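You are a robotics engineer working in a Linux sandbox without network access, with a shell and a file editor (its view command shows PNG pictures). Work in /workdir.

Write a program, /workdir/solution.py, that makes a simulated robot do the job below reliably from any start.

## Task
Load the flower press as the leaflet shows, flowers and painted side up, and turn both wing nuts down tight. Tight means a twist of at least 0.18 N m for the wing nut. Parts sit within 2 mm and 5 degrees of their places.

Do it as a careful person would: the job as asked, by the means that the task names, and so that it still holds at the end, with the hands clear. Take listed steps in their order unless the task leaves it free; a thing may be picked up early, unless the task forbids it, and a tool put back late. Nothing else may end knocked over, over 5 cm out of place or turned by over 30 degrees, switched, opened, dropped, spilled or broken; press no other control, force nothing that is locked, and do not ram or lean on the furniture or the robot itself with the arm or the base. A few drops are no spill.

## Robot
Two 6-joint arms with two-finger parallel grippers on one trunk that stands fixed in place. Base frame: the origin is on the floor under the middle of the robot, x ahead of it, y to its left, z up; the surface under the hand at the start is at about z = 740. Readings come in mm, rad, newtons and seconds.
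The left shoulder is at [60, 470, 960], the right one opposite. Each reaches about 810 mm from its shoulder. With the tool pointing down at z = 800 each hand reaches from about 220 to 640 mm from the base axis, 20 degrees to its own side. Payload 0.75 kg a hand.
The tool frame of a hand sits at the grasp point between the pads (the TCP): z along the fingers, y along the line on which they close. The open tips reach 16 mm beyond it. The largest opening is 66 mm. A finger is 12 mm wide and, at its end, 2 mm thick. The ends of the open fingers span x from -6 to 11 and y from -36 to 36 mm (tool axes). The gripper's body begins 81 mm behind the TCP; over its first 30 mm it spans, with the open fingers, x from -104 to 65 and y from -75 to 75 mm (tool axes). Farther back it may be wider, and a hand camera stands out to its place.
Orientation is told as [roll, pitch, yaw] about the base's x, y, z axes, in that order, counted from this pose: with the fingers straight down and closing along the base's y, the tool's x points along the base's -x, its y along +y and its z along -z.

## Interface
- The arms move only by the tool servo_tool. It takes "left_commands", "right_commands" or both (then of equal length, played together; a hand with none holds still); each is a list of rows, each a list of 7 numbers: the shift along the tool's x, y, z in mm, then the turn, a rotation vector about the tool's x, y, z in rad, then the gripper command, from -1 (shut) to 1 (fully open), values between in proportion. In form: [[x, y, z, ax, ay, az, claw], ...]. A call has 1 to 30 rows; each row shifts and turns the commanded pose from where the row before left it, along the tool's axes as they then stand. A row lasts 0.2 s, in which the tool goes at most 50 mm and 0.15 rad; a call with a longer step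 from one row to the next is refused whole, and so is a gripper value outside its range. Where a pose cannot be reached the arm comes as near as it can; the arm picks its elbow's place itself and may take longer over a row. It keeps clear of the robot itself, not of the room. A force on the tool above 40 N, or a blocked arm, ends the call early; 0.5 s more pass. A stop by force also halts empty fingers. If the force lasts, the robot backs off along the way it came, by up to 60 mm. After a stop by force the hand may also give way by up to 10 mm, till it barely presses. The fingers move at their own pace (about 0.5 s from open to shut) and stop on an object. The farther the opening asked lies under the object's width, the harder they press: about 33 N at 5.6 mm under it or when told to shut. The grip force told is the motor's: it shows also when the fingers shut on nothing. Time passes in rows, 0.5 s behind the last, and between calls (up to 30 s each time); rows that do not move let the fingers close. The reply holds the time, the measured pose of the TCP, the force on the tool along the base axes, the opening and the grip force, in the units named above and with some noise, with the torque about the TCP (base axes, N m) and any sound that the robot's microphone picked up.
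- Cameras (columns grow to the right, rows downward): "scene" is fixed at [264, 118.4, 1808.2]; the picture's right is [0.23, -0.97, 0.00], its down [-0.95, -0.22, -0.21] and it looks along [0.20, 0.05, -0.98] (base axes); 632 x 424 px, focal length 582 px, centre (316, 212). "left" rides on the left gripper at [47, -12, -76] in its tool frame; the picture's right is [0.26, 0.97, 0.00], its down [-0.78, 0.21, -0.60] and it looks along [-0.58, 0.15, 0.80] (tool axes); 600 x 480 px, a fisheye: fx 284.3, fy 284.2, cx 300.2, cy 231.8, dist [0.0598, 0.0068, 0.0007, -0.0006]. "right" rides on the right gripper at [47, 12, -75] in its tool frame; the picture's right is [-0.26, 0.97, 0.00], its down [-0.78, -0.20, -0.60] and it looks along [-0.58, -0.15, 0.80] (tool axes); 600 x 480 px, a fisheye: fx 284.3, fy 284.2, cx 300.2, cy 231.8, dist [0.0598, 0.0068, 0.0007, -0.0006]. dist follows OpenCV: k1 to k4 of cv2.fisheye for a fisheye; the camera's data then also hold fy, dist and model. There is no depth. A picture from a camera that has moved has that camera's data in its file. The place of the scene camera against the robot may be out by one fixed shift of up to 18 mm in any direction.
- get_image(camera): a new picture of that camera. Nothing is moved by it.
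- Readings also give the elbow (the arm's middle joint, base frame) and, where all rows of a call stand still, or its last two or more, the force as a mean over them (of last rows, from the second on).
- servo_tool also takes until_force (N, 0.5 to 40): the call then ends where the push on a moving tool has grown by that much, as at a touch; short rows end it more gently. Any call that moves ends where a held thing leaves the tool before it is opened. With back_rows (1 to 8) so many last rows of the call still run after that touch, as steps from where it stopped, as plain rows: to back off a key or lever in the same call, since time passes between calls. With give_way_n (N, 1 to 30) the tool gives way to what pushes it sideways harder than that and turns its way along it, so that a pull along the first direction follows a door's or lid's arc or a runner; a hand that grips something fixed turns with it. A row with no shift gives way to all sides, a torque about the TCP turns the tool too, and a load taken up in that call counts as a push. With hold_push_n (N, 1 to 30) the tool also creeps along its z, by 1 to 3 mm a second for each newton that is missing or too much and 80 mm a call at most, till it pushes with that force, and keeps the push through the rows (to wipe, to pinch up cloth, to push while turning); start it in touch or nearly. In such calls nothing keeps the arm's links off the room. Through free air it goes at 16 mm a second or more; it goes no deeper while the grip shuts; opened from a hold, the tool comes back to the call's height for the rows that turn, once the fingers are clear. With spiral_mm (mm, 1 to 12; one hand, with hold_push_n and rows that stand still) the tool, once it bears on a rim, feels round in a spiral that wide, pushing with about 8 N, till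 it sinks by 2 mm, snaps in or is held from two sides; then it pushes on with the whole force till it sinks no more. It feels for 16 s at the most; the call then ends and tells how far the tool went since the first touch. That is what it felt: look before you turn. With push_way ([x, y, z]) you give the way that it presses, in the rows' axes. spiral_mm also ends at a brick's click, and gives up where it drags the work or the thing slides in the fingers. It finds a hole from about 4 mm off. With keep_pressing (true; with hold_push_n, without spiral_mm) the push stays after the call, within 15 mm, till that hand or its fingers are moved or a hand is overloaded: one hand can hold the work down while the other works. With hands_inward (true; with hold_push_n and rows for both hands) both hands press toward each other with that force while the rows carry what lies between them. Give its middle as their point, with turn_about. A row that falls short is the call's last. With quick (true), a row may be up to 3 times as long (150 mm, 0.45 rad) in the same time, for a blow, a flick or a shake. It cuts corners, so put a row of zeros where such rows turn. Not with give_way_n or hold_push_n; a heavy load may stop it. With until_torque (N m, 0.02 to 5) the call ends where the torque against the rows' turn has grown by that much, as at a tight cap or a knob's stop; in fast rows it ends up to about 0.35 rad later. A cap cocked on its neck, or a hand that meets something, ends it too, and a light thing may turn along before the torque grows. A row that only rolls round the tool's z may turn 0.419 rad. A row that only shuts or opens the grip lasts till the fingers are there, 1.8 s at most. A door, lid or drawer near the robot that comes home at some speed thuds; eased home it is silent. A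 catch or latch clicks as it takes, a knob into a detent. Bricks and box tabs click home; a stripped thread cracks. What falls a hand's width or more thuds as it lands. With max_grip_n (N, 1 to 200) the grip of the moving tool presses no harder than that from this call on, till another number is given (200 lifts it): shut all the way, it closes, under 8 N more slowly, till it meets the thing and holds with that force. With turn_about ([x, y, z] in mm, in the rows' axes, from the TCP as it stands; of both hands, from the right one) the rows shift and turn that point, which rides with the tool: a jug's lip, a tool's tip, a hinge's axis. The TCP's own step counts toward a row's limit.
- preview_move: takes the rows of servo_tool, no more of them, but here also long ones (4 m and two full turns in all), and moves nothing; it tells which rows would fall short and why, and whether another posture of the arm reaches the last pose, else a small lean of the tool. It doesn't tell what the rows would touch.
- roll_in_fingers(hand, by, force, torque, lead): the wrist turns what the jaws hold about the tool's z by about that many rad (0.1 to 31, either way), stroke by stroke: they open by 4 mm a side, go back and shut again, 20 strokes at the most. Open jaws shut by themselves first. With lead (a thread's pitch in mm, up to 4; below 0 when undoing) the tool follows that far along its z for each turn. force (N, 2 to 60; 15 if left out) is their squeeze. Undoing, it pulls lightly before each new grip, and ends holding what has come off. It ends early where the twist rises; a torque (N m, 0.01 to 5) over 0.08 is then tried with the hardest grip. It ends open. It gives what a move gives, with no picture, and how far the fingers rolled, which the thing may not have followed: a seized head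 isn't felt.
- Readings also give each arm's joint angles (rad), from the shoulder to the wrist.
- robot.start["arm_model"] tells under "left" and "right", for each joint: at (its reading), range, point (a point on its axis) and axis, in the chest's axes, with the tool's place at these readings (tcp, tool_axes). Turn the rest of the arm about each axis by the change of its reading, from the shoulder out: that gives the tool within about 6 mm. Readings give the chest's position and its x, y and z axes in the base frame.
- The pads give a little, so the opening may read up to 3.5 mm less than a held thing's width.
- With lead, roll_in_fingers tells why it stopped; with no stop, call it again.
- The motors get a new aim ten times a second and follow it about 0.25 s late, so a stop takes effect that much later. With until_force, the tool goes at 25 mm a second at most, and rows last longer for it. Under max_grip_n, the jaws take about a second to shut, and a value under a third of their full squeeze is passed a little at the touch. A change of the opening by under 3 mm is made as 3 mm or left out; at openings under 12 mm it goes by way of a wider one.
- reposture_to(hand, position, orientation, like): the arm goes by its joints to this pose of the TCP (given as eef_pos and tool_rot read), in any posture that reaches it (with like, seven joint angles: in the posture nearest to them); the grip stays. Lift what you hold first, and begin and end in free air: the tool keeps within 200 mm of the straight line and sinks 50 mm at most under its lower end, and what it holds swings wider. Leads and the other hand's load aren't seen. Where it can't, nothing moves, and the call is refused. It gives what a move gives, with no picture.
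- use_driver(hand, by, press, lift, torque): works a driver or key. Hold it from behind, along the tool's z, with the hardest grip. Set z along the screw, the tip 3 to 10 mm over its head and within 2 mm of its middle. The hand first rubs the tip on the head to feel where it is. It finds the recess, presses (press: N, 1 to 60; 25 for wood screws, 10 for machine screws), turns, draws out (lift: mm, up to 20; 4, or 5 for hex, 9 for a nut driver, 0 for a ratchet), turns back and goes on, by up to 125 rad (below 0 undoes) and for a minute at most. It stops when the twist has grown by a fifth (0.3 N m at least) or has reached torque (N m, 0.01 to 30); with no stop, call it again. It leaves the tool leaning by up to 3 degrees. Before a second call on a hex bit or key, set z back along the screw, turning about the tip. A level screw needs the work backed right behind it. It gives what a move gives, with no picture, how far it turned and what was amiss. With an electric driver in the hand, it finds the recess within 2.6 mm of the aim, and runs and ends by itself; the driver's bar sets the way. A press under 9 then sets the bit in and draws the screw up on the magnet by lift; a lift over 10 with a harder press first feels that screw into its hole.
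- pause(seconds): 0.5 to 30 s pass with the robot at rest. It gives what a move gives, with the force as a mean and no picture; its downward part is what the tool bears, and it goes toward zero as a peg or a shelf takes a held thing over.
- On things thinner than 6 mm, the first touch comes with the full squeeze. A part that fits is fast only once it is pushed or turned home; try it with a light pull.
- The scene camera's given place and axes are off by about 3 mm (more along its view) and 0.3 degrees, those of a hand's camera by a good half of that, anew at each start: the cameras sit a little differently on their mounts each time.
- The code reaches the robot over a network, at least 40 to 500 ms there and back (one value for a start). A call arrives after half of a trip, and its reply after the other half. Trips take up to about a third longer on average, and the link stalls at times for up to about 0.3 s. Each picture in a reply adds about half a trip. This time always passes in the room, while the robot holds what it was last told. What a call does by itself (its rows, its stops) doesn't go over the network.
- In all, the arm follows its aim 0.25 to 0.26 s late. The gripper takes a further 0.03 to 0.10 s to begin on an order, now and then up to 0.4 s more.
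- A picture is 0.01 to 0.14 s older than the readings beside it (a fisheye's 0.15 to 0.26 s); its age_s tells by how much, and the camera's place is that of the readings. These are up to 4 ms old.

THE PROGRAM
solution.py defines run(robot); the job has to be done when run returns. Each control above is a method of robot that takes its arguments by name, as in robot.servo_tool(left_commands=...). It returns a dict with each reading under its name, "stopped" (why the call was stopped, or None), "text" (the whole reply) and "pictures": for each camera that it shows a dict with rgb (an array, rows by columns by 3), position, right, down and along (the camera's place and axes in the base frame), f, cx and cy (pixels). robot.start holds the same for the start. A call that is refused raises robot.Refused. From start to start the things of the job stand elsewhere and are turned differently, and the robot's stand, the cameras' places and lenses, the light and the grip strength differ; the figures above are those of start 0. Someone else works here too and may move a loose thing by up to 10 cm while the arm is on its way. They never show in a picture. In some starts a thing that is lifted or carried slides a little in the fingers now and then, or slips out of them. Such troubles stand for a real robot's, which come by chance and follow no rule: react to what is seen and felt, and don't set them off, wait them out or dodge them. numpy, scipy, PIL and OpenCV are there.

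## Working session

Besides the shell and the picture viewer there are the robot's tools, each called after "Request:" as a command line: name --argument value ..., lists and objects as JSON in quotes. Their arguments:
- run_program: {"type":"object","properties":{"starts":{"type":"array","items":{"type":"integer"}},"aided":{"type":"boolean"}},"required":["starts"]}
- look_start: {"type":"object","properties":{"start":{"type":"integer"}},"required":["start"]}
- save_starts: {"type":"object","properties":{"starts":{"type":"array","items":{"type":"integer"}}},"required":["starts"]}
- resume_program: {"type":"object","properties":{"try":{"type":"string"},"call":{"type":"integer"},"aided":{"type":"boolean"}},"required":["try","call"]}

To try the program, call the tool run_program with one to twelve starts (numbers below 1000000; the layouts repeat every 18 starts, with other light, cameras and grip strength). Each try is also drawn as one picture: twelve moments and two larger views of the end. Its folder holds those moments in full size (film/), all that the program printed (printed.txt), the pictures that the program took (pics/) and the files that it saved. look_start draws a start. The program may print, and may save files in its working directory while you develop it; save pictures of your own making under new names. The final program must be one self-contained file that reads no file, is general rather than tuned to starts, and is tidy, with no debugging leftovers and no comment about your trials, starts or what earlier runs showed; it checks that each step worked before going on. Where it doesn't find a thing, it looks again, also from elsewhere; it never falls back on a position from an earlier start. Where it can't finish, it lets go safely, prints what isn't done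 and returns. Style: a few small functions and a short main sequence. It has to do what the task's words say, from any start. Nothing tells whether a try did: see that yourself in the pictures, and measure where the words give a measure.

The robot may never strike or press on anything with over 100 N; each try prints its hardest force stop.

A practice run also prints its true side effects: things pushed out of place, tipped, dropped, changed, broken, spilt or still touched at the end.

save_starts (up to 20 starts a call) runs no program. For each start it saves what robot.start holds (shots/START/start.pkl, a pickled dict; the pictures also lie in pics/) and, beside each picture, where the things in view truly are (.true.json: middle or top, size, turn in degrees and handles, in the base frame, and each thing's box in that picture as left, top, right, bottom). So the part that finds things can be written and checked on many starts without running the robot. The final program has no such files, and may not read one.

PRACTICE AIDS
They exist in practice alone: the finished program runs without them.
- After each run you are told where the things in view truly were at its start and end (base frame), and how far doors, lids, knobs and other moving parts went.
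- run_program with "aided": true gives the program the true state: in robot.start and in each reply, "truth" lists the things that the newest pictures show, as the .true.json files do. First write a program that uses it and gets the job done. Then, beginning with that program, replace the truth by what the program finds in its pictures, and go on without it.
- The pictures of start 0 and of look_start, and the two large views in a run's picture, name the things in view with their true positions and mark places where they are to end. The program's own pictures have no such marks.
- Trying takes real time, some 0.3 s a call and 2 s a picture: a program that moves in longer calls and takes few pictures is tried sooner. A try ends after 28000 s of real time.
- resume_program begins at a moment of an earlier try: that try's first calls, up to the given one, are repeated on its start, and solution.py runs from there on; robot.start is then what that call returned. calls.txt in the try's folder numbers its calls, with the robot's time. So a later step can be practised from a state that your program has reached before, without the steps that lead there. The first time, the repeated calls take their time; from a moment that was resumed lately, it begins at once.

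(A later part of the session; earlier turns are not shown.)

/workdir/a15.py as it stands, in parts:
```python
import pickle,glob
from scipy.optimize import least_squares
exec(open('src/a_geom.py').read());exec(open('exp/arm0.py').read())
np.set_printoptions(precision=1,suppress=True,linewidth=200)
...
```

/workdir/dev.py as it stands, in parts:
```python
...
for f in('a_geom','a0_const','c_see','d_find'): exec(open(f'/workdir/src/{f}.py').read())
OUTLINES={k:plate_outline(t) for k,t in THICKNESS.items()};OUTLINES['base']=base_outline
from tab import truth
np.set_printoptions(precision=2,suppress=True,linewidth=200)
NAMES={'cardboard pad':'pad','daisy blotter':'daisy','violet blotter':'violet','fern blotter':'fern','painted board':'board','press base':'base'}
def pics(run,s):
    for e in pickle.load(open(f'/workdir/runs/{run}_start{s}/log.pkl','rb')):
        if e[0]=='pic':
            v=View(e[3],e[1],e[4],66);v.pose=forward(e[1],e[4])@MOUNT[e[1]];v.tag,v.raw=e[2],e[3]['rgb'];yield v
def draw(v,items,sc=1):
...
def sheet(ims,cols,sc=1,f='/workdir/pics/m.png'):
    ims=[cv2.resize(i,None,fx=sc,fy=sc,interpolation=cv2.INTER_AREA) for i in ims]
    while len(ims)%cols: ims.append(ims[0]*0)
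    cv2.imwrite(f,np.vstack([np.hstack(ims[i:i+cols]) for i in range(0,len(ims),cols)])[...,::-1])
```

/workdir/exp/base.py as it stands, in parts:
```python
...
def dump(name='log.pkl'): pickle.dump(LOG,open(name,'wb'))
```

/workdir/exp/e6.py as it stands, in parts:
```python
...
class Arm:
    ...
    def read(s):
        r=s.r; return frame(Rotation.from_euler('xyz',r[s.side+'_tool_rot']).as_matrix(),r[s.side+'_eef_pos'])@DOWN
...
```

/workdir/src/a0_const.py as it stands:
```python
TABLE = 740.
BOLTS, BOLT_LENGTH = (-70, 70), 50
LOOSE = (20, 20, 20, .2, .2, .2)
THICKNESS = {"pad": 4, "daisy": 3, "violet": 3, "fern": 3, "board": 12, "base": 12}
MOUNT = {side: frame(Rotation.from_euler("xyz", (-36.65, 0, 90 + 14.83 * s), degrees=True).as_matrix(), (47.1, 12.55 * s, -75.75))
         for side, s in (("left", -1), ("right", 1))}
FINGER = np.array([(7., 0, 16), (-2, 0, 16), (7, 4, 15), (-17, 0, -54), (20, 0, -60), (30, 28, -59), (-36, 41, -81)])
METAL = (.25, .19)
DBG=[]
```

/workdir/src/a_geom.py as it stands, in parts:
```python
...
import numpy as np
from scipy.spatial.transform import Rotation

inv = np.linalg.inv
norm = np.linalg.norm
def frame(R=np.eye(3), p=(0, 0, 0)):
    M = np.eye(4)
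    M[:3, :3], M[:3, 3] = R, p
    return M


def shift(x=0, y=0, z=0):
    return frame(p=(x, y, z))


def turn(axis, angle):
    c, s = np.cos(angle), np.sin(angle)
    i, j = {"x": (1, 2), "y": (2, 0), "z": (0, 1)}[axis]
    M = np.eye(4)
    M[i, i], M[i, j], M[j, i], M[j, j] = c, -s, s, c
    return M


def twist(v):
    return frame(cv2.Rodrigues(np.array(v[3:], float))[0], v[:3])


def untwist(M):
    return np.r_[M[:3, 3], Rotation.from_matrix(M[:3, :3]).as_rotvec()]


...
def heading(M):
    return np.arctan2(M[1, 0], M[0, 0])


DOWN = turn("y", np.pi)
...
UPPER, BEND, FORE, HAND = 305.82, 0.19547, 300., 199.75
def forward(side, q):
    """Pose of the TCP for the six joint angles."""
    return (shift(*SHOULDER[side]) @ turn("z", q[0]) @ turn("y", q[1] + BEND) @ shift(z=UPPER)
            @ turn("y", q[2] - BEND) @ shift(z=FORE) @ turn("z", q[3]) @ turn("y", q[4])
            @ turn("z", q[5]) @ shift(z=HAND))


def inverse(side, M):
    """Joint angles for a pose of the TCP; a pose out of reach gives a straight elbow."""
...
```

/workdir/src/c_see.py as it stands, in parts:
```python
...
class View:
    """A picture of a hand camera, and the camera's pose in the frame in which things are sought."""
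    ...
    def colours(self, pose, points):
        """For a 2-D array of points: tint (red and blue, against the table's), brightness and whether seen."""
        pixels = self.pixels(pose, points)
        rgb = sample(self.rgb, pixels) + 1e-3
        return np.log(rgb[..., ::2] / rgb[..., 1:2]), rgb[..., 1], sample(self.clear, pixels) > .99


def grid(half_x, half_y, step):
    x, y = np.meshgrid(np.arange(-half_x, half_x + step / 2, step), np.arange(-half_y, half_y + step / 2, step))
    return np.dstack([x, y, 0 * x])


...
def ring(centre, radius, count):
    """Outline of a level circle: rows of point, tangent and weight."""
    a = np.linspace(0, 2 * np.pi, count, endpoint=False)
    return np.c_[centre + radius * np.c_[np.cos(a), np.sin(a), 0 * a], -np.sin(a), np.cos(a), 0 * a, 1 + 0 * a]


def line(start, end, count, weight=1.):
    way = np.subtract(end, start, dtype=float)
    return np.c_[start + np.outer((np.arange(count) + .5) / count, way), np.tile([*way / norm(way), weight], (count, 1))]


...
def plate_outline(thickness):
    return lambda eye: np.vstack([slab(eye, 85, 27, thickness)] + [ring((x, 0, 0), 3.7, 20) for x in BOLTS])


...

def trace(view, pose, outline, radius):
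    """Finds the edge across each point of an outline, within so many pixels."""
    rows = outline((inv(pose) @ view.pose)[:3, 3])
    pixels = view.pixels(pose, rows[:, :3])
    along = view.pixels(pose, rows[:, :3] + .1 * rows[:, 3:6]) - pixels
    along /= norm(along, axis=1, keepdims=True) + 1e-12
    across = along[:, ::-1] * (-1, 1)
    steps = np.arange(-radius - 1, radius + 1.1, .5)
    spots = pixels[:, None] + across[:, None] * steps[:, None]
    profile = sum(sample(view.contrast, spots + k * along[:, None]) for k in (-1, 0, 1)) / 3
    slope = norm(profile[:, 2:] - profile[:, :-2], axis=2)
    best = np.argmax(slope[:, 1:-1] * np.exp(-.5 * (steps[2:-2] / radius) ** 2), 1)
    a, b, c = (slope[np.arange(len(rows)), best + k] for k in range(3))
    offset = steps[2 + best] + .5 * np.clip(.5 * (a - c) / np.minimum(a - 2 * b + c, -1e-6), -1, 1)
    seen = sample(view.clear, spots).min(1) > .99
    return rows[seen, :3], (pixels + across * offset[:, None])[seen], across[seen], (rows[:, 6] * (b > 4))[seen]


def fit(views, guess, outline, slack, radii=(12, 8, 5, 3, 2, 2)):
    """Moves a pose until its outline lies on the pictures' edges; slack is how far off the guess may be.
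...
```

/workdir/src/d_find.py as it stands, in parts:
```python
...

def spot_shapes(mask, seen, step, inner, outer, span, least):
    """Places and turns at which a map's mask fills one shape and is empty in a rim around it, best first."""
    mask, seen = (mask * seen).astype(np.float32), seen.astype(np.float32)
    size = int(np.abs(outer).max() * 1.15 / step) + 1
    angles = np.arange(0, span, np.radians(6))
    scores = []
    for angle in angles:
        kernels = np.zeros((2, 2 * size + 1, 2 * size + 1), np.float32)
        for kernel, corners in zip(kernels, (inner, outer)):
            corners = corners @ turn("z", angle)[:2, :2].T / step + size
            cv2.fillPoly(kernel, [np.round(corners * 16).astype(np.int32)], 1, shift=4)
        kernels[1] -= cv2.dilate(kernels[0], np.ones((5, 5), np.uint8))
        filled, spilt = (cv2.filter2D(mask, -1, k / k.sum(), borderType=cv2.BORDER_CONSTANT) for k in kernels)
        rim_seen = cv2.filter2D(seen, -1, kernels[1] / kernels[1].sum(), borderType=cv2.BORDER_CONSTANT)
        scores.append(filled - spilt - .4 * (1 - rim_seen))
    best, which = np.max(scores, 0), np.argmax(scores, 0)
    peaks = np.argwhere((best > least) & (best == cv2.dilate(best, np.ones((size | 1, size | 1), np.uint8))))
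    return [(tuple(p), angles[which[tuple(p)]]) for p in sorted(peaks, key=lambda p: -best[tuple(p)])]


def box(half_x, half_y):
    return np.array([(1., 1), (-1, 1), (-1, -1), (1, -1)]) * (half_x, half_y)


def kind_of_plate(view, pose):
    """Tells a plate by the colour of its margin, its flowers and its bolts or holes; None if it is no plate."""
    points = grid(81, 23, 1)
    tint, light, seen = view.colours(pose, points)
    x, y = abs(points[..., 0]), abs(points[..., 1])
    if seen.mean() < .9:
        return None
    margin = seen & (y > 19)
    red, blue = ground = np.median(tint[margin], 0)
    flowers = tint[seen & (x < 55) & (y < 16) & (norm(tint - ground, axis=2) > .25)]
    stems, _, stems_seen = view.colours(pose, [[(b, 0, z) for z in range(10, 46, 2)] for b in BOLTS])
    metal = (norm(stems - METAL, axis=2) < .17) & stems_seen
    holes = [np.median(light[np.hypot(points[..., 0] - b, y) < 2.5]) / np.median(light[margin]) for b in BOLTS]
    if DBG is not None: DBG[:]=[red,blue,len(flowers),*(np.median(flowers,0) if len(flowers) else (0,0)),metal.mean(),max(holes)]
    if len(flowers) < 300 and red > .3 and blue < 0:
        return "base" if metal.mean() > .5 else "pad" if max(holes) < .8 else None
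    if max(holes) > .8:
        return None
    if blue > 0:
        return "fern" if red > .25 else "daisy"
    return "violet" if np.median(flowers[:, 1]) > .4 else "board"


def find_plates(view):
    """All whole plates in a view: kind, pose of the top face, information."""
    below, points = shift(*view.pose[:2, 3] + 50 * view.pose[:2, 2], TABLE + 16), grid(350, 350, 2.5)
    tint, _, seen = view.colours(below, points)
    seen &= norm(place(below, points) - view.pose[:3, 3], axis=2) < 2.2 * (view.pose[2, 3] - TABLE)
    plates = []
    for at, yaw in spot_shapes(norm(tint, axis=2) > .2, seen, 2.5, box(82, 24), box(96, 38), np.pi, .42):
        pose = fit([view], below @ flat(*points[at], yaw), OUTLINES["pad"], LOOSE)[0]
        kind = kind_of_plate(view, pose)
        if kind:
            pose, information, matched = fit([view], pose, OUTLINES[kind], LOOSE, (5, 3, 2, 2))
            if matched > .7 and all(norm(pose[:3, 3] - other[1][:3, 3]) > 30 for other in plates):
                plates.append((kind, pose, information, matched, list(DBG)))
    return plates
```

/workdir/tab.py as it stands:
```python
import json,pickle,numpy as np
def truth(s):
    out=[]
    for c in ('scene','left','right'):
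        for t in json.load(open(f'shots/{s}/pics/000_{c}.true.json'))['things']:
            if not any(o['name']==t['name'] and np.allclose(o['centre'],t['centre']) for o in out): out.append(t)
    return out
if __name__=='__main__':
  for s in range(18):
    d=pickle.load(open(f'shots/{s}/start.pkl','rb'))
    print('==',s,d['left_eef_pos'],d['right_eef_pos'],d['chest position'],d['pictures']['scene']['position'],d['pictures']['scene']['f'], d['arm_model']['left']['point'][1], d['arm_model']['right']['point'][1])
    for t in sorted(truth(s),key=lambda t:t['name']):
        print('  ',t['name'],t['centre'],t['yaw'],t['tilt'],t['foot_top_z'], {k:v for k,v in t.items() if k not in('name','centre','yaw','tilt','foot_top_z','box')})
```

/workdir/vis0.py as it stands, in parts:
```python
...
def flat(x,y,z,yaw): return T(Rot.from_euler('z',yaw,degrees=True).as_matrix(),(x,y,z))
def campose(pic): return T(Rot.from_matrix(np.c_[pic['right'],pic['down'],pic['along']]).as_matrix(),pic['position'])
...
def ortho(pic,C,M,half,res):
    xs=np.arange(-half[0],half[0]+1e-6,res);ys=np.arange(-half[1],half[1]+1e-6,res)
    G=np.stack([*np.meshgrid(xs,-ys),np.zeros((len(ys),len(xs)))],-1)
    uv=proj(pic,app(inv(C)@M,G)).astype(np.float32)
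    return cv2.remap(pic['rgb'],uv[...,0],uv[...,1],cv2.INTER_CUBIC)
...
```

View /workdir/pics/m.png

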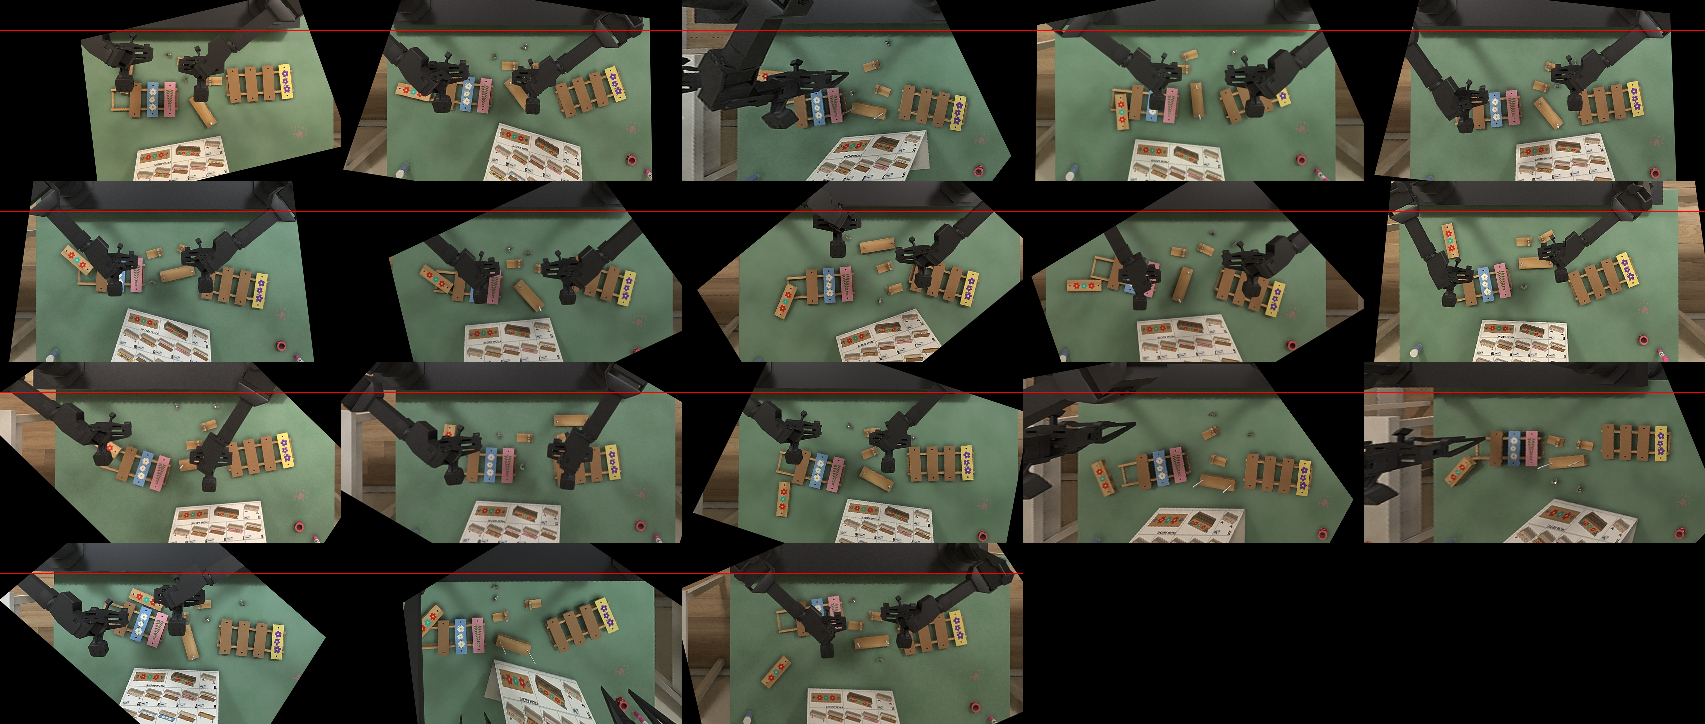

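```bash
cd /workdir && cat > a20.py <<'EOF'
from vis0 import *
import pickle
A=[];B=[]
for s in range(18):
    pic=pickle.load(open(f'shots/{s}/start.pkl','rb'))['pictures']['scene']
    o=ortho(pic,campose(pic),flat(250,0,740,0),(150,200),1).astype(float)
    g=(o[...,1]>o[...,2]*1.12)&(o[...,1]>o[...,0]*1.04)
    first=np.array([np.argmax(np.convolve(r,np.ones(5),'same')>4) for r in g]);x=100+np.percentile(first[first>0],20)-2
    c=pic['position'];print(s,np.round(c),x);k=(x-c[0])/(c[2]-740);A.append([1,k]);B.append(x)
A=np.array(A);B=np.array(B);c=np.linalg.lstsq(A,B,rcond=None)[0];print(c,(B-A@c).round())
EOF
python a20.py | tail -22
```

```text
0 [ 264.  118. 1808.] 191.0
1 [ 105.   75. 1887.] 171.0
2 [ 228.  794. 1519.] 165.0
3 [ 129. -118. 1812.] 170.0
4 [ 171.   45. 1903.] 180.0
5 [ 225.  -40. 1868.] 188.0
6 [ 157. -127. 1835.] 179.0
7 [ 316. -158. 1899.] 178.0
8 [ 177. -344. 1876.] 188.0
9 [ 148.   42. 2192.] 167.0
10 [ 254.  345. 1848.] 187.0
11 [ 170.  269. 1787.] 188.0
12 [ 246.  218. 1937.] 180.0
13 [ 127.  791. 1510.] 180.0
14 [ 117. 1266. 1583.] 176.0
15 [ 226.  230. 1806.] 192.0
16 [-294. -437. 1414.] 238.0
17 [  -9. -215. 2222.] 201.0
[181.48909198  66.47877534] [ 14. -14. -11. -14.  -2.   9.  -4.   4.   6. -15.  10.   5.   2.  -6.
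 -10.  13.   4.  10.]
```

```bash
cd /workdir && python - <<'EOF'
s=open('src/a_geom.py').read()
s=s.replace("return np.r_[M[:3, 3], Rotation.from_matrix(M[:3, :3]).as_rotvec()]","""R = M[:3, :3]
    sine = np.array([R[2, 1] - R[1, 2], R[0, 2] - R[2, 0], R[1, 0] - R[0, 1]]) / 2
    return np.concatenate([M[:3, 3], sine * np.arctan2(norm(sine), (np.trace(R) - 1) / 2) / (norm(sine) + 1e-18)])""")
s=s.replace("from scipy.spatial.transform import Rotation","from scipy.optimize import least_squares\nfrom scipy.spatial.transform import Rotation")
open('src/a_geom.py','w').write(s)
s=open('src/d_find.py').read()
s=s.replace("""        filled, spilt = (cv2.filter2D(mask, -1, k / k.sum(), borderType=cv2.BORDER_CONSTANT) for k in kernels)
        rim_seen = cv2.filter2D(seen, -1, kernels[1] / kernels[1].sum(), borderType=cv2.BORDER_CONSTANT)
        scores.append(filled - spilt - .4 * (1 - rim_seen))
""","""        filled, spilt = (cv2.filter2D(np.where(seen, mask, unknown).astype(np.float32), -1, kernel / kernel.sum())
                         for kernel, unknown in zip(kernels, (.6, .3)))
        scores.append(filled - spilt)
""").replace("    mask, seen = (mask * seen).astype(np.float32), seen.astype(np.float32)\n","")
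s=s.replace("if seen.mean() < .9:","if seen.mean() < .65:")
a=s.index("    holes = [");b=s.index("    if blue > 0")
s=s[:a]+'''    holes = [light[seen & (np.hypot(points[..., 0] - b, y) < 2.5)] for b in BOLTS]
    holes = [np.median(hole) < .82 * np.median(light[margin]) for hole in holes if len(hole) > 15]
    plain = len(flowers) < 300
    if plain and red > .3 and blue < 0 and metal.sum() > max(.6 * stems_seen.sum(), 10):
        return "base"
    if not holes or not all(holes):
        return None
    if plain:
        return "pad" if red > .3 and blue < 0 else None
'''+s[b:]
s=s.replace("plates.append((kind, pose, information, matched, list(DBG)))","plates.append(Thing(kind, pose, information))").replace("other[1][:3, 3]","other.pose[:3, 3]")
s=s.replace('"""All whole plates in a view: kind, pose of the top face, information."""\n    ','')
s=s.replace('''def spot_shapes''','''class Thing:
    """A part of the press: its kind, its pose and the information matrix of that pose."""

    def __init__(self, kind, pose, information):
        self.kind, self.pose, self.information = kind, pose, information


def spot_shapes''')
a=s.index("def find_plates");b=s.index("    plates = []")
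s=s[:a]+'''def table_map(view, height, step):
    """The table below a view as a map: its points, their tint, and which of them are well seen."""
    span = min(1.7 * (view.pose[2, 3] - TABLE), 450)
    points = grid(span, span, step) + (*view.pose[:2, 3], height)
    tint, _, seen = view.colours(np.eye(4), points)
    seen &= (norm(points - view.pose[:3, 3], axis=2) < 2 * (view.pose[2, 3] - TABLE)) & (points[..., 0] > 190)
    x, y, width, height = cv2.boundingRect(seen.astype(np.uint8))
    part = np.s_[max(y - 20, 0):y + height + 20, max(x - 20, 0):x + width + 20]
    return points[part], tint[part], seen[part]


def find_plates(view):
    points, tint, seen = table_map(view, TABLE + 16, 2.5)
'''+s[b:].replace("below @ flat(*points[at], yaw)","flat(*points[at], yaw)")
s+='''

def find_washers(view):
    """Washers on their rests, with the y axis along the rest."""
    points, tint, seen = table_map(view, TABLE + 16, 1.25)
    washers = []
    for at, _ in spot_shapes(norm(tint - METAL, axis=2) < .18, seen, 1.25, ring(0, 8, 12)[:, :2], ring(0, 15, 12)[:, :2], .1, .5):
        pose, information, matched = fit([view], shift(*points[at]), washer_outline, LEVEL, (4, 3, 2))
        turns = np.radians(np.arange(0, 360, 5))
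        scores = []
        for yaw in turns:
            rest = grid(28, 47, 2)
            wood, _, shown = view.colours(pose @ flat(0, 22, -10, yaw) if False else pose @ turn("z", yaw) @ shift(0, 22, -10), rest)
            inside = (abs(rest[..., 0]) < 20) & (abs(rest[..., 1]) < 39)
            scores.append(np.mean(((wood[..., 0] > .3) == inside) & shown))
        if matched > .55 and max(scores) > .65:
            washers.append(Thing("washer", pose @ turn("z", turns[np.argmax(scores)]), information))
    return washers


def find_nuts(view):
    """Wing nuts that lie on their side."""
    points, tint, seen = table_map(view, TABLE + 7, 1.25)
    grey = (norm(tint - METAL, axis=2) < .2) & (norm(tint, axis=2) > .17)
    half = np.vstack([(0, 0), WING, (0, 8)])
    shape = np.vstack([half, half[::-1] * (-1, 1)])[:, ::-1] - (9, 0)
    nuts = []
    for at, yaw in spot_shapes(grey, seen, 1.25, shape, box(16, 24), 2 * np.pi, .55):
        guess = flat(*points[at], yaw) @ shift(x=-9) @ turn("y", np.pi / 2)
        pose, information, matched = fit([view], guess, nut_outline, (.3, 5, 5, .3, .01, .01), (4, 3, 2))
        if matched > .5:
            nuts.append(Thing("nut", pose, information))
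    return nuts
'''
s=s.replace('pose @ flat(0, 22, -10, yaw) if False else ','')
s=s.replace("corners = corners @","corners = corners @")
s=s.replace("angles = np.arange(0, span, np.radians(6))","angles = np.arange(0, span, span / 30) if span > 1 else [0]")
s=s.replace("int(np.abs(outer).max() * 1.15 / step) + 1","int(norm(outer, axis=1).max() / step) + 1")
open('src/d_find.py','w').write(s)
s=open('src/c_see.py').read()
s=s.replace('''def trace(''','''def washer_outline(eye):
    return np.vstack([ring(0, 9, 36), ring(0, 3.5, 12) * (1, 1, 1, 1, 1, 1, .3)])


def nut_outline(eye):
    """Rim of the wings and foot of the hub: z is the nut's axis, from its foot, and y runs along the wings."""
    face = 1.2 * np.sign(eye[0])
    return np.vstack([line((face, side * a[0], a[1]), (face, side * b[0], b[1]), 4)
                      for side in (1, -1) for a, b in zip(WING, WING[1:])])


OUTLINES = {kind: plate_outline(thickness) for kind, thickness in THICKNESS.items()}
OUTLINES.update(base=base_outline, washer=washer_outline, nut=nut_outline)


def trace(''')
open('src/c_see.py','w').write(s)
s=open('dev.py').read()
s=s.replace("OUTLINES={k:plate_outline(t) for k,t in THICKNESS.items()};OUTLINES['base']=base_outline\n","").replace("'press base':'base'}","'press base':'base','washer':'washer','wing nut':'nut'}")
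open('dev.py','w').write(s)
s=open('src/a0_const.py').read().replace("DBG=[]\n","")
s+='''LEVEL = (5, 5, .3, .01, .01, .01)
WING = np.array([(5.8, 1.2), (11.2, 2.8), (15, 7.2), (16.8, 12.8), (15.8, 17.2), (11.8, 18.2), (8.2, 15.2), (5.5, 8.5)])
'''
open('src/a0_const.py','w').write(s)
EOF
cat > a17.py <<'EOF'
from dev import *
ims=[];OUT={}
for s in(0,3,5,6,9,12,13,15):
    T=[t for t in truth(s) if t['name'] in NAMES];T.sort(key=lambda t:t['name']);cnt=np.zeros(len(T),int);t0=time.time();OUT[s]=[]
    for i,v in enumerate(pics('009',s)):
        P=find_plates(v)+find_washers(v)+find_nuts(v);OUT[s].append((v.side,v.tag,v.joints,[(p.kind,inv(v.pose)@p.pose,p.information) for p in P]))
        for p in P:
            d=[norm(p.pose[:2,3]-t['centre'][:2]) for t in T];j=np.argmin(d)
            yaw=heading(p.pose@turn('z',np.pi/2)) if p.kind=='washer' else heading(p.pose@turn('y',-np.pi/2)@turn('z',np.pi/2)) if p.kind=='nut' else heading(p.pose)
            dy=(np.degrees(yaw)-T[j]['yaw']+90)%180-90
            if d[j]>35 or NAMES[T[j]['name']]!=p.kind or abs(dy)>12: print('  BAD',s,i,p.kind,p.pose[:3,3],T[j]['name'],round(d[j]),round(dy));ims.append(draw(v,[(p.kind,p.pose,OUTLINES[p.kind])]))
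            else: cnt[j]+=1
    print(s,' '.join('%s %d'%(NAMES[t['name']],c) for t,c in zip(T,cnt)),round(time.time()-t0,1))
if ims: sheet(ims[:12],4,.7)
pickle.dump(OUT,open('sight.pkl','wb'))
EOF
python a17.py
```

```text
  BAD 0 13 nut [544.39 -96.11 746.99] daisy blotter 22 8
0 pad 3 pad 5 pad 8 pad 7 daisy 8 fern 2 board 3 base 3 violet 4 washer 6 washer 3 nut 8 nut 3 25.8
  BAD 3 2 nut [ 578.95 -209.93  747.  ] daisy blotter 24 -88
  BAD 3 5 nut [310.12 184.6  746.99] wing nut 28 27
  BAD 3 13 nut [294.99 183.11 746.99] wing nut 37 9
  BAD 3 13 nut [366.93 234.33 746.98] wing nut 39 3
3 pad 4 pad 3 pad 7 pad 4 daisy 8 fern 4 board 1 base 3 violet 4 washer 5 washer 1 nut 4 nut 3 27.7
  BAD 5 1 nut [720.72 540.75 746.99] violet blotter 180 -68
  BAD 5 12 nut [798.2  -53.79 746.98] wing nut 265 90
  BAD 5 14 nut [380.36 -43.12 746.99] washer 24 -84
  BAD 5 14 nut [ 754.27 -151.69  747.01] wing nut 224 -44
  BAD 5 17 nut [ 850.86 -265.88  747.  ] daisy blotter 353 -14
5 pad 4 pad 3 pad 7 pad 7 daisy 9 fern 6 board 0 base 1 violet 4 washer 1 washer 4 nut 3 nut 7 25.8
  BAD 6 0 pad [330.33 815.11 770.73] violet blotter 342 13
  BAD 6 1 nut [739.35 611.99 746.99] violet blotter 166 90
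  BAD 6 12 nut [844.51 -72.92 746.99] fern blotter 277 16
  BAD 6 13 nut [ 529.58 -158.33  747.  ] daisy blotter 31 31
  BAD 6 17 nut [ 844.94 -197.98  746.99] daisy blotter 287 -6
6 pad 1 pad 6 pad 6 pad 8 daisy 9 fern 3 board 1 base 2 violet 5 washer 6 washer 4 nut 3 nut 2 25.5
  BAD 9 1 pad [557.53 243.82 738.28] cardboard pad 39 -8
  BAD 9 2 nut [412.99 158.93 746.98] wing nut 36 -7
  BAD 9 2 nut [ 496.74 -199.94  747.  ] fern blotter 70 -12
  BAD 9 2 nut [ 545.32 -217.75  747.  ] daisy blotter 36 -82
  BAD 9 3 nut [426.12 127.57 747.01] wing nut 36 -9
  BAD 9 13 nut [ 620.19 -203.24  746.96] daisy blotter 62 -64
9 pad 4 pad 6 pad 7 pad 5 daisy 7 fern 4 board 1 base 2 violet 1 washer 1 washer 1 nut 3 nut 1 26.0
  BAD 12 1 nut [724.06 616.11 746.99] violet blotter 197 82
  BAD 12 11 nut [ 546.86 -156.28  747.  ] daisy blotter 37 83
12 pad 1 pad 5 pad 6 pad 8 daisy 7 fern 3 board 0 base 1 violet 6 washer 3 washer 5 nut 3 nut 1 25.3
  BAD 13 11 nut [ 606.85 -178.58  746.98] daisy blotter 48 -4
13 pad 3 pad 3 pad 5 pad 7 daisy 6 fern 3 board 1 base 1 violet 2 washer 4 washer 2 nut 3 nut 2 24.9
  BAD 15 0 nut [668.79 631.97 746.99] violet blotter 177 73
  BAD 15 12 pad [ 491.53 -567.94  758.65] cardboard pad 361 20
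15 pad 3 pad 4 pad 7 pad 7 daisy 7 fern 4 board 2 base 2 violet 3 washer 5 washer 3 nut 5 nut 5 24.7
```

```bash
cd /workdir && cat > src/e_arm.py <<'EOF'


# ---------------------------------------------------------------- the arms

class Trouble(Exception):
    """A step did not work."""


def reachable(side, M):
    q = inverse(side, M)
    return q[2] > BEND + .35 and abs(q[3]) < 2.8 and .2 < q[4] < 2.1 and abs(q[5]) < 2.9


def sag(q):
    """How far each soft joint's aim has to lead it to bear the arm's weight."""
    def energy(q):
        return 9.4 * forward("left", q)[2, 2] + 13.3 * np.cos(q[1] + q[2]) + 18.3 * np.cos(q[1] + BEND)
    return SOFTNESS * [energy(q + 1e-3 * e) - energy(q) for e in np.eye(6)]


class Rig:
    """The robot and its newest readings."""

    def __init__(self, robot):
        self.robot, self.reply = robot, robot.start

    def call(self, control, **arguments):
        self.reply = getattr(self.robot, control)(**arguments)
        return self.reply["stopped"]


class Arm:
    """One arm, steered by its joints. Poses are true ones: the readings plus the offsets found by calibrate."""

    def __init__(self, rig, side):
        self.rig, self.side, self.sign = rig, side, 1 if side == "left" else -1
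        self.offsets, self.mount, self.sightings = np.zeros(6), MOUNT[side], []
        self.claw = 1.
        self.aim = self.joints() + sag(self.joints())

    def read(self, name):
        return self.rig.reply[f"{self.side}_{name}"]

    def joints(self):
        return inverse(self.side, frame(Rotation.from_euler("xyz", self.read("tool_rot")).as_matrix(), self.read("eef_pos")) @ DOWN)

    def pose(self):
        return forward(self.side, self.joints() + self.offsets)

    def send(self, aims, **options):
        """Plays joint aims, one per row; tells why it was stopped, if it was."""
        poses = [forward(self.side, q) for q in [self.aim, *aims]]
        rows = [[*untwist(inv(a) @ b).tolist(), self.claw] for a, b in zip(poses, poses[1:])]
        for first in range(0, len(rows), 30):
            stopped = self.rig.call("servo_tool", **{self.side + "_commands": rows[first:first + 30]}, **options)
            if stopped or "out of reach" in self.rig.reply["text"]:
                note("stopped", self.side, stopped, self.rig.reply["text"][-300:])
                self.aim = self.joints()
                return stopped or "out of reach"
        self.aim = aims[-1]

    def move(self, goal, straight=False, pace=1., **options):
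        """Goes to a pose, leading every joint by its friction and its sag."""
        start, end = self.joints(), inverse(self.side, goal) - self.offsets
        here = self.pose()
        spin = untwist(inv(here) @ goal) * (0, 0, 0, 1, 1, 1)

        def between(t):
            if straight:
                return inverse(self.side, shift(*t * (goal - here)[:3, 3]) @ here @ twist(t * spin)) - self.offsets
            return start + t * (end - start)

        poses = [forward(self.side, between(t)) for t in np.linspace(0, 1, 9)]
        steps = np.array([untwist(inv(a) @ b) for a, b in zip(poses, poses[1:])])
        count = int(8 * max(norm(steps[:, :3], axis=1).max() / 32, norm(steps[:, 3:], axis=1).max() / .1) / pace) + 1
        way = [between(t) for t in np.linspace(0, 1, count + 1)]
        leads = [BAND * np.clip((b - a) * count / .003, -1, 1) + sag(b) for a, b in zip(way, way[1:])]
        aims = [start + leads[0]] + [q + lead for q, lead in zip(way[1:], leads)]
        first = int(np.abs(aims[0] - self.aim).max() / .045) + 1
        aims = [self.aim + (aims[0] - self.aim) * k / first for k in range(1, first)] + aims
        stopped = self.send(aims + [aims[-1]] * 2 + [end + sag(end)], **options)
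        if not stopped:
            self.aim = self.aim + .35 * np.clip(self.joints() - end, -.03, .03)
        record("move", self.side, start, end, self.joints())
        return stopped

    def settle(self, goal, within=1.5, **options):
        """Goes to a pose and corrects until the tool is within so many mm of it."""
        for _ in range(5):
            stopped = self.move(goal, **options)
            if stopped or norm(untwist(inv(goal) @ self.pose()) * (1, 1, 1, 60, 60, 60)) < within:
                return stopped

    def grip(self, opening, force=200):
        """Sets the fingers and gives their opening."""
        self.claw = opening / 33 - 1
        self.send([self.aim] * (6 if opening == 0 else 3), max_grip_n=force)
        return self.read("width")

    def look(self):
        picture = self.rig.robot.get_image(camera=self.side)["pictures"][self.side]
        view = self.posed(View(picture, self.side, self.joints(), self.read("width")))
        record("pic", self.side, "", picture, view.joints, self.read("width"), view.pose, self.mount)
        return view

    def posed(self, view):
        view.pose = forward(self.side, view.joints + self.offsets) @ self.mount
        return view

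    def remember(self, view, plate):
        """Keeps the sight of a level plate for calibrate."""
        sight = inv(view.pose) @ plate.pose
        floor = [.15 + norm(sight[:3, 3]) / 1500] * 3 + [.001] * 3
        spread = inv(plate.information + np.diag(1 / np.square(LOOSE))) + np.diag(np.square(floor))
        self.sightings.append((plate.kind, view.joints, sight, np.linalg.cholesky(inv(spread)).T))

    def calibrate(self):
        """Finds the joint offsets and camera mount with which all sights of the level plates agree."""
        plates, owners = [], []
        for kind, q, sight, _ in self.sightings:
            M = forward(self.side, q + self.offsets) @ self.mount @ sight
            same = [i for i, (k, x, y, _) in enumerate(plates) if k == kind and norm(M[:2, 3] - (x, y)) < 40]
            owners.append(same[0] if same else len(plates))
            if not same:
                plates.append((kind, *M[:2, 3], heading(M)))

        def unpack(x):
            return x[:6] * OFFSET_SPREAD, MOUNT[self.side] @ twist(x[6:12] * MOUNT_SPREAD)

        def misses(x):
            offsets, mount = unpack(x)
            rows = [x[:12]]
            for i, (kind, q, sight, weight) in zip(owners, self.sightings):
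                seen = forward(self.side, q + offsets) @ mount @ sight
                px, py, yaw = plates[i][1:] + x[12 + 3 * i:15 + 3 * i] * (1, 1, .01)
                yaw += np.pi * np.round((heading(seen) - yaw) / np.pi)
                rows.append(weight @ untwist(inv(seen) @ flat(px, py, RESTING[kind], yaw)))
            return np.concatenate(rows)

        x = np.zeros(12 + 3 * len(plates))
        for loss, scale in (("soft_l1", 5), ("cauchy", 2)):
            x = least_squares(misses, x, loss=loss, f_scale=scale, max_nfev=12, ftol=1e-4).x
        self.offsets, self.mount = unpack(x)
        note("calibrated", self.side, len(owners), len(plates), x[:12].round(1), np.median(abs(misses(x)[12:])).round(2))
EOF
cat >> src/a0_const.py <<'EOF'
RESTING = {"pad": TABLE + 18, "daisy": TABLE + 17, "violet": TABLE + 17, "fern": TABLE + 17, "base": TABLE + 12}
BAND = np.array([3, 18, 6, 3.2, 4.5, 3.9]) * 1e-3
SOFTNESS = np.array([0, 1, .36, 1.12, .49, 1])
OFFSET_SPREAD = np.array([.005, .015, .015, .025, .025, .05])
MOUNT_SPREAD = np.array([1.5, 1.5, 1.5, .004, .004, .004])
EOF
cat > exp/dbg.py <<'EOF'


import pickle
LOG = []
def record(*a): LOG.append(a)
def note(*a):
    LOG.append(("note", *a))
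    with open("notes.txt", "a") as f: print(*a, file=f)
def dump(): pickle.dump(LOG, open("log.pkl", "wb"))
np.set_printoptions(precision=2, suppress=True, linewidth=200)
EOF
cat > a21.py <<'EOF'
from dev import *
exec(open('src/e_arm.py').read());note=print
O=pickle.load(open('sight.pkl','rb'))
for s in O:
  for side in('left','right'):
    A=Arm.__new__(Arm);A.side=side;A.offsets=np.zeros(6);A.mount=MOUNT[side];A.sightings=[]
    class V: pose=np.eye(4)
    for sd,tag,q,P in O[s]:
        if sd==side:
            for k,M,H in P:
                if k in RESTING: V.joints=q;A.remember(V,Thing(k,M,H))
    t=time.time();A.calibrate();A.calibrate()
    E=[]
    for k,q,M,_ in A.sightings:
        W=forward(side,q+A.offsets)@A.mount@M;t=min(truth(s),key=lambda t:norm(W[:2,3]-t['centre'][:2]));E.append(np.r_[W[:2,3]-t['centre'][:2],W[2,3]-RESTING[k]])
    print('   ',s,np.median(E,0),np.median(abs(E-np.median(E,0)),0)*1.5)
EOF
python a21.py | awk 'NR%3!=1'
```

```text
calibrated left 26 6 [ 0.   0.3 -0.5  0.5 -0.4  0.3 -0.5 -0.1 -0.5  0.8 -1.2 -0.6] 0.5
    0 [ 4.33  1.57 -0.27] [0.97 0.9  0.69]
calibrated right 14 3 [ 0.  -0.6  0.9  0.7 -0.3  0.3  1.7 -0.1  0.7 -0.4 -0.6 -0.6] 0.5
    0 [-3.05  3.28 -0.39] [1.41 0.58 1.05]
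calibrated left 20 5 [ 0.   0.2 -0.1  1.  -0.7 -0.5  0.4 -0.7 -0.7  0.3  0.2  0. ] 0.36
    3 [ 4.88  4.48 -0.19] [0.91 0.68 0.7 ]
calibrated right 17 5 [-0.   0.  -0.1  0.  -1.2  1.2 -0.5  0.8  1.3 -0.3 -0.   0.2] 0.39
    3 [ 7.16 -0.33 -0.06] [0.45 1.21 0.55]
calibrated left 23 5 [ 0.   0.4 -0.4  0.4  1.3 -0.8  0.8  0.1 -0.  -0.1 -0.2 -0.4] 0.38
    5 [-4.32  1.61 -0.26] [0.47 0.76 0.8 ]
calibrated right 18 3 [-0.   0.3 -0.6  0.1  1.5 -0.1 -0.2  0.5  1.3 -0.2  0.2  0.2] 0.35
    5 [-6.01  1.04 -0.46] [0.43 0.73 0.8 ]
calibrated left 24 7 [ 0.   0.2 -0.3  0.1 -1.  -1.1  0.3 -0.1  0.2 -0.   0.4  0.2] 0.35
    6 [ 6.51  0.49 -0.29] [0.87 0.55 0.85]
calibrated right 17 3 [ 0.   0.  -0.   0.8  0.1 -1.5  1.5  0.3  1.7 -0.6 -0.2 -0.4] 0.43
    6 [-2.89  4.08 -0.26] [0.36 0.41 0.87]
calibrated left 20 6 [ 7.  -0.2  0.2 -4.5  0.4 -1.8  1.  -0.4 -1.2 -0.2 -0.4 -0.6] 0.33
    9 [-1.91 -4.57 -0.26] [0.3  1.02 1.19]
calibrated right 17 4 [ 0.   0.1 -0.2 -1.3 -0.4  1.7 -0.  -0.1  0.1 -0.2 -0.4 -0.2] 0.52
    9 [ 4.55 -5.86 -0.34] [0.85 0.98 0.8 ]
calibrated left 22 5 [-0.   0.1 -0.3  2.3  0.   0.4  1.5 -0.5  1.  -0.1  0.9  0.5] 0.32
    12 [ 0.42 10.54 -0.16] [1.57 0.51 0.57]
calibrated right 15 3 [-0.  -0.3  0.4  0.1  0.1  0.8 -0.8  0.3  0.5 -0.7  0.3  0.4] 0.34
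    12 [-2.8   0.81 -0.2 ] [0.4  0.63 0.54]
calibrated left 18 5 [ 0.   0.2 -0.3  1.9  1.3 -0.4  0.7 -1.5 -1.3 -0.3  0.1 -0.1] 0.59
    13 [-5.46  9.11 -0.2 ] [1.05 1.15 0.63]
calibrated right 12 3 [ 0.   0.3 -0.8  2.9  1.1 -0.8 -1.3 -0.9  0.5 -1.1  0.5  0.4] 0.4
    13 [-9.79 13.94 -0.21] [1.59 0.55 0.77]
calibrated left 23 6 [ 0.  -0.1  0.2  0.  -0.7  0.4  0.8  0.2 -0.3 -0.2  0.5  0.3] 0.31
    15 [ 3.11  0.11 -0.56] [0.77 0.97 1.  ]
calibrated right 15 4 [ 0.  -0.3  0.4  0.8  1.2  0.5 -0.4  0.8  0.3 -1.  -0.4 -0.2] 0.22
    15 [-10.17   3.45  -0.02] [0.52 0.27 0.33]
```

```bash
cd /workdir && python - <<'EOF'
s=open('src/e_arm.py').read()
a=s.index("    def remember(")
s=s[:a]+'''    def remember(self, view, plate):
        """Keeps the sight of a level plate for calibrate."""
        if plate.kind in RESTING:
            sight = inv(view.pose) @ plate.pose
            floor = [.15 + norm(sight[:3, 3]) / 1500] * 3 + [.001] * 3
            spread = inv(plate.information + np.diag(1 / np.square(LOOSE))) + np.diag(np.square(floor))
            self.sightings.append((plate.kind, view.joints, sight, np.linalg.cholesky(inv(spread)).T))

    def adjust(self, errors):
        self.errors = errors
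        self.offsets, self.mount = errors[:6] * OFFSET_SPREAD, MOUNT[self.side] @ twist(errors[6:] * MOUNT_SPREAD)


def calibrate(arms):
    """Finds the joint offsets and camera mounts with which all sights of the level plates agree."""
    plates, sights = [], []
    for number, arm in enumerate(arms):
        for kind, q, sight, weight in arm.sightings:
            M = forward(arm.side, q + arm.offsets) @ arm.mount @ sight
            same = [i for i, (k, x, y, _) in enumerate(plates) if k == kind and norm(M[:2, 3] - (x, y)) < 40]
            if not same:
                plates.append((kind, *M[:2, 3], heading(M)))
            owner = same[0] if same else len(plates) - 1
            columns = np.r_[12 * number + np.arange(12), 12 * len(arms) + 3 * owner + np.arange(3)]
            sights.append((columns, (arm, plates[owner], q, sight, weight)))

    def miss(x, arm, plate, q, sight, weight):
        arm.adjust(x[:12])
        seen = forward(arm.side, q + arm.offsets) @ arm.mount @ sight
        px, py, yaw = plate[1:] + x[12:] * (30, 30, .2)
        yaw += np.pi * np.round((heading(seen) - yaw) / np.pi)
        return weight @ untwist(inv(seen) @ flat(px, py, RESTING[plate[0]], yaw))

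    x = np.concatenate([arm.errors for arm in arms] + [np.zeros(3 * len(plates))])
    for tolerance in (100, 30, 10, 5, 3, 3, 3):
        normal, pull = np.eye(len(x)), x.copy()
        for columns, sight in sights:
            r = miss(x[columns], *sight)
            slopes = np.stack([miss(x[columns] + 1e-4 * e, *sight) - r for e in np.eye(15)], 1) / 1e-4
            trust = 1 / (1 + r @ r / tolerance ** 2)
            normal[np.ix_(columns, columns)] += trust * slopes.T @ slopes
            pull[columns] += trust * slopes.T @ r
        x -= np.linalg.solve(normal, pull)
    note("calibrated", len(sights), len(plates), x[:12 * len(arms)].round(1), np.percentile([norm(miss(x[c], *s)) for c, s in sights], [50, 80, 100]))
    for number, arm in enumerate(arms):
        arm.adjust(x[12 * number:12 * number + 12])
'''
s=s.replace("""        self.offsets, self.mount, self.sightings = np.zeros(6), MOUNT[side], []
        self.claw = 1.
""","""        self.sightings, self.claw = [], 1.
        self.adjust(np.zeros(12))
""")
open('src/e_arm.py','w').write(s)
s=open('src/a0_const.py').read().replace("[.005, .015, .015, .025, .025, .05]","[.02, .012, .012, .035, .03, .05]")
open('src/a0_const.py','w').write(s)
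s=open('src/a_geom.py').read().replace("from scipy.optimize import least_squares\n","")
open('src/a_geom.py','w').write(s)
s=open('src/d_find.py').read()
s=s.replace("""        if matched > .5:
            nuts""","""        around = view.colours(shift(*pose[:3, 3] + 9 * pose[:3, 2]), ring(0, 22, 40)[None, :, :3])[0]
        wings = view.colours(pose, [[(0, y, z) for y in (-13, -11, 11, 13) for z in (8, 10, 12, 14)]])[0]
        if matched > .5 and np.mean(norm(around, axis=2) < .17) > .6 and norm(np.median(wings[0], 0) - METAL) < .17:
            nuts""")
s=s.replace("& (points[..., 0] > 190)","& (points[..., 0] > 190) & (abs(points[..., 1]) < 760)")
open('src/d_find.py','w').write(s)
EOF
cat > a21.py <<'EOF'
from dev import *
exec(open('src/e_arm.py').read());note=print
O=pickle.load(open('sight.pkl','rb'))
for s in O:
  arms=[]
  for side in('left','right'):
    A=Arm.__new__(Arm);A.side=side;A.adjust(np.zeros(12));A.sightings=[];arms.append(A)
    class V: pose=np.eye(4)
    for sd,tag,q,P in O[s]:
        if sd==side:
            for k,M,H in P: V.joints=q;A.remember(V,Thing(k,M,H))
  t0=time.time()
  note=lambda *a:0
  for A in arms: calibrate([A])
  note=print;calibrate(arms)
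  for A in arms:
    E=[]
    for k,q,M,_ in A.sightings:
        W=forward(A.side,q+A.offsets)@A.mount@M;t=min(truth(s),key=lambda t:norm(W[:2,3]-t['centre'][:2]));E.append(np.r_[W[:2,3]-t['centre'][:2],W[2,3]-RESTING[k]])
    print('   ',s,np.median(E,0),np.median(abs(E-np.median(E,0)),0)*1.5,end='')
  print(round(time.time()-t0,1))
EOF
python a21.py
```

```text
calibrated 40 8 [-0.5  0.3 -0.6  0.4 -0.4  0.3 -0.6 -0.2 -0.3  0.8 -0.9 -0.6 -0.6 -0.6  0.9  0.5 -0.2  0.3  1.6 -0.1  0.7 -0.3 -0.4 -0.6] [1.89 3.05 7.41]
    0 [ 3.91 -2.39 -0.21] [1.05 0.65 0.73]    0 [ 1.29 -1.67 -0.41] [0.63 0.82 0.99]0.9
calibrated 37 8 [-0.1  0.1  0.   0.7 -0.6 -0.5  0.3 -0.8 -0.5  0.3  0.3  0.1  0.3  0.1 -0.2  0.  -1.   1.3 -0.6  0.8  1.5 -0.1  0.   0.2] [1.51 3.07 5.65]
    3 [ 4.29  3.41 -0.15] [0.79 0.67 0.74]    3 [ 6.25  2.35 -0.04] [0.62 1.14 0.45]0.7
calibrated 41 8 [-0.2  0.5 -0.5  0.3  1.1 -0.8  0.8  0.1  0.  -0.1 -0.2 -0.4  0.   0.5 -0.7  0.1  1.3 -0.1 -0.2  0.6  1.2 -0.2  0.1  0.1] [1.47 2.18 4.82]
    5 [-4.85 -0.02 -0.28] [0.73 0.68 0.77]    5 [-6.11  1.06 -0.41] [0.42 0.82 0.78]0.7
calibrated 41 9 [-0.5  0.2 -0.4  0.1 -0.8 -1.1  0.3 -0.1  0.3 -0.   0.4  0.1 -0.7  0.  -0.   0.6  0.1 -1.5  1.6  0.3  1.7 -0.6 -0.2 -0.6] [ 1.49  2.08 28.18]
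    6 [ 6.73 -4.43 -0.29] [1.41 0.41 0.86]    6 [ 1.23 -2.55 -0.27] [0.57 0.47 0.91]0.7
calibrated 37 8 [ 2.  -0.3  0.2 -3.2  0.3 -1.7  1.2 -0.4 -1.  -0.2 -0.6 -0.8  0.6  0.1 -0.1 -0.9 -0.3  1.7 -0.1 -0.1  0.1 -0.3 -0.4 -0.1] [1.94 2.68 6.51]
    9 [-0.93 -2.51 -0.18] [0.45 1.   1.04]    9 [ 1.62  0.46 -0.36] [0.96 0.61 0.88]0.9
calibrated 37 8 [-0.2  0.2 -0.4  1.7  0.   0.4  1.5 -0.5  1.  -0.   0.8  0.4  0.  -0.3  0.4  0.1  0.1  0.8 -0.8  0.4  0.4 -0.6  0.2  0.4] [1.47 2.19 5.35]
    12 [ 0.69  8.76 -0.19] [1.25 0.51 0.62]    12 [-2.79  1.15 -0.2 ] [0.44 0.67 0.61]0.9
calibrated 30 8 [-0.3  0.2 -0.3  1.4  1.1 -0.4  0.7 -1.6 -1.1 -0.2  0.1 -0.1 -0.2  0.4 -1.1  2.1  0.9 -0.8 -1.  -0.9  0.9 -0.7  0.1  0.2] [1.95 3.23 5.4 ]
    13 [-5.76  6.33 -0.26] [1.28 1.09 0.68]    13 [-7.66 12.31 -0.35] [1.32 0.51 0.79]0.7
calibrated 38 9 [-0.5 -0.2  0.2  0.  -0.6  0.4  0.8  0.2 -0.3 -0.3  0.5  0.3 -1.  -0.4  0.6  0.6  1.   0.5 -0.4  0.8  0.3 -1.  -0.4 -0.2] [1.2  1.78 7.74]
    15 [ 2.71 -4.32 -0.55] [0.9  0.98 1.  ]    15 [-3.72 -3.76 -0.02] [0.14 0.31 0.32]0.9
```

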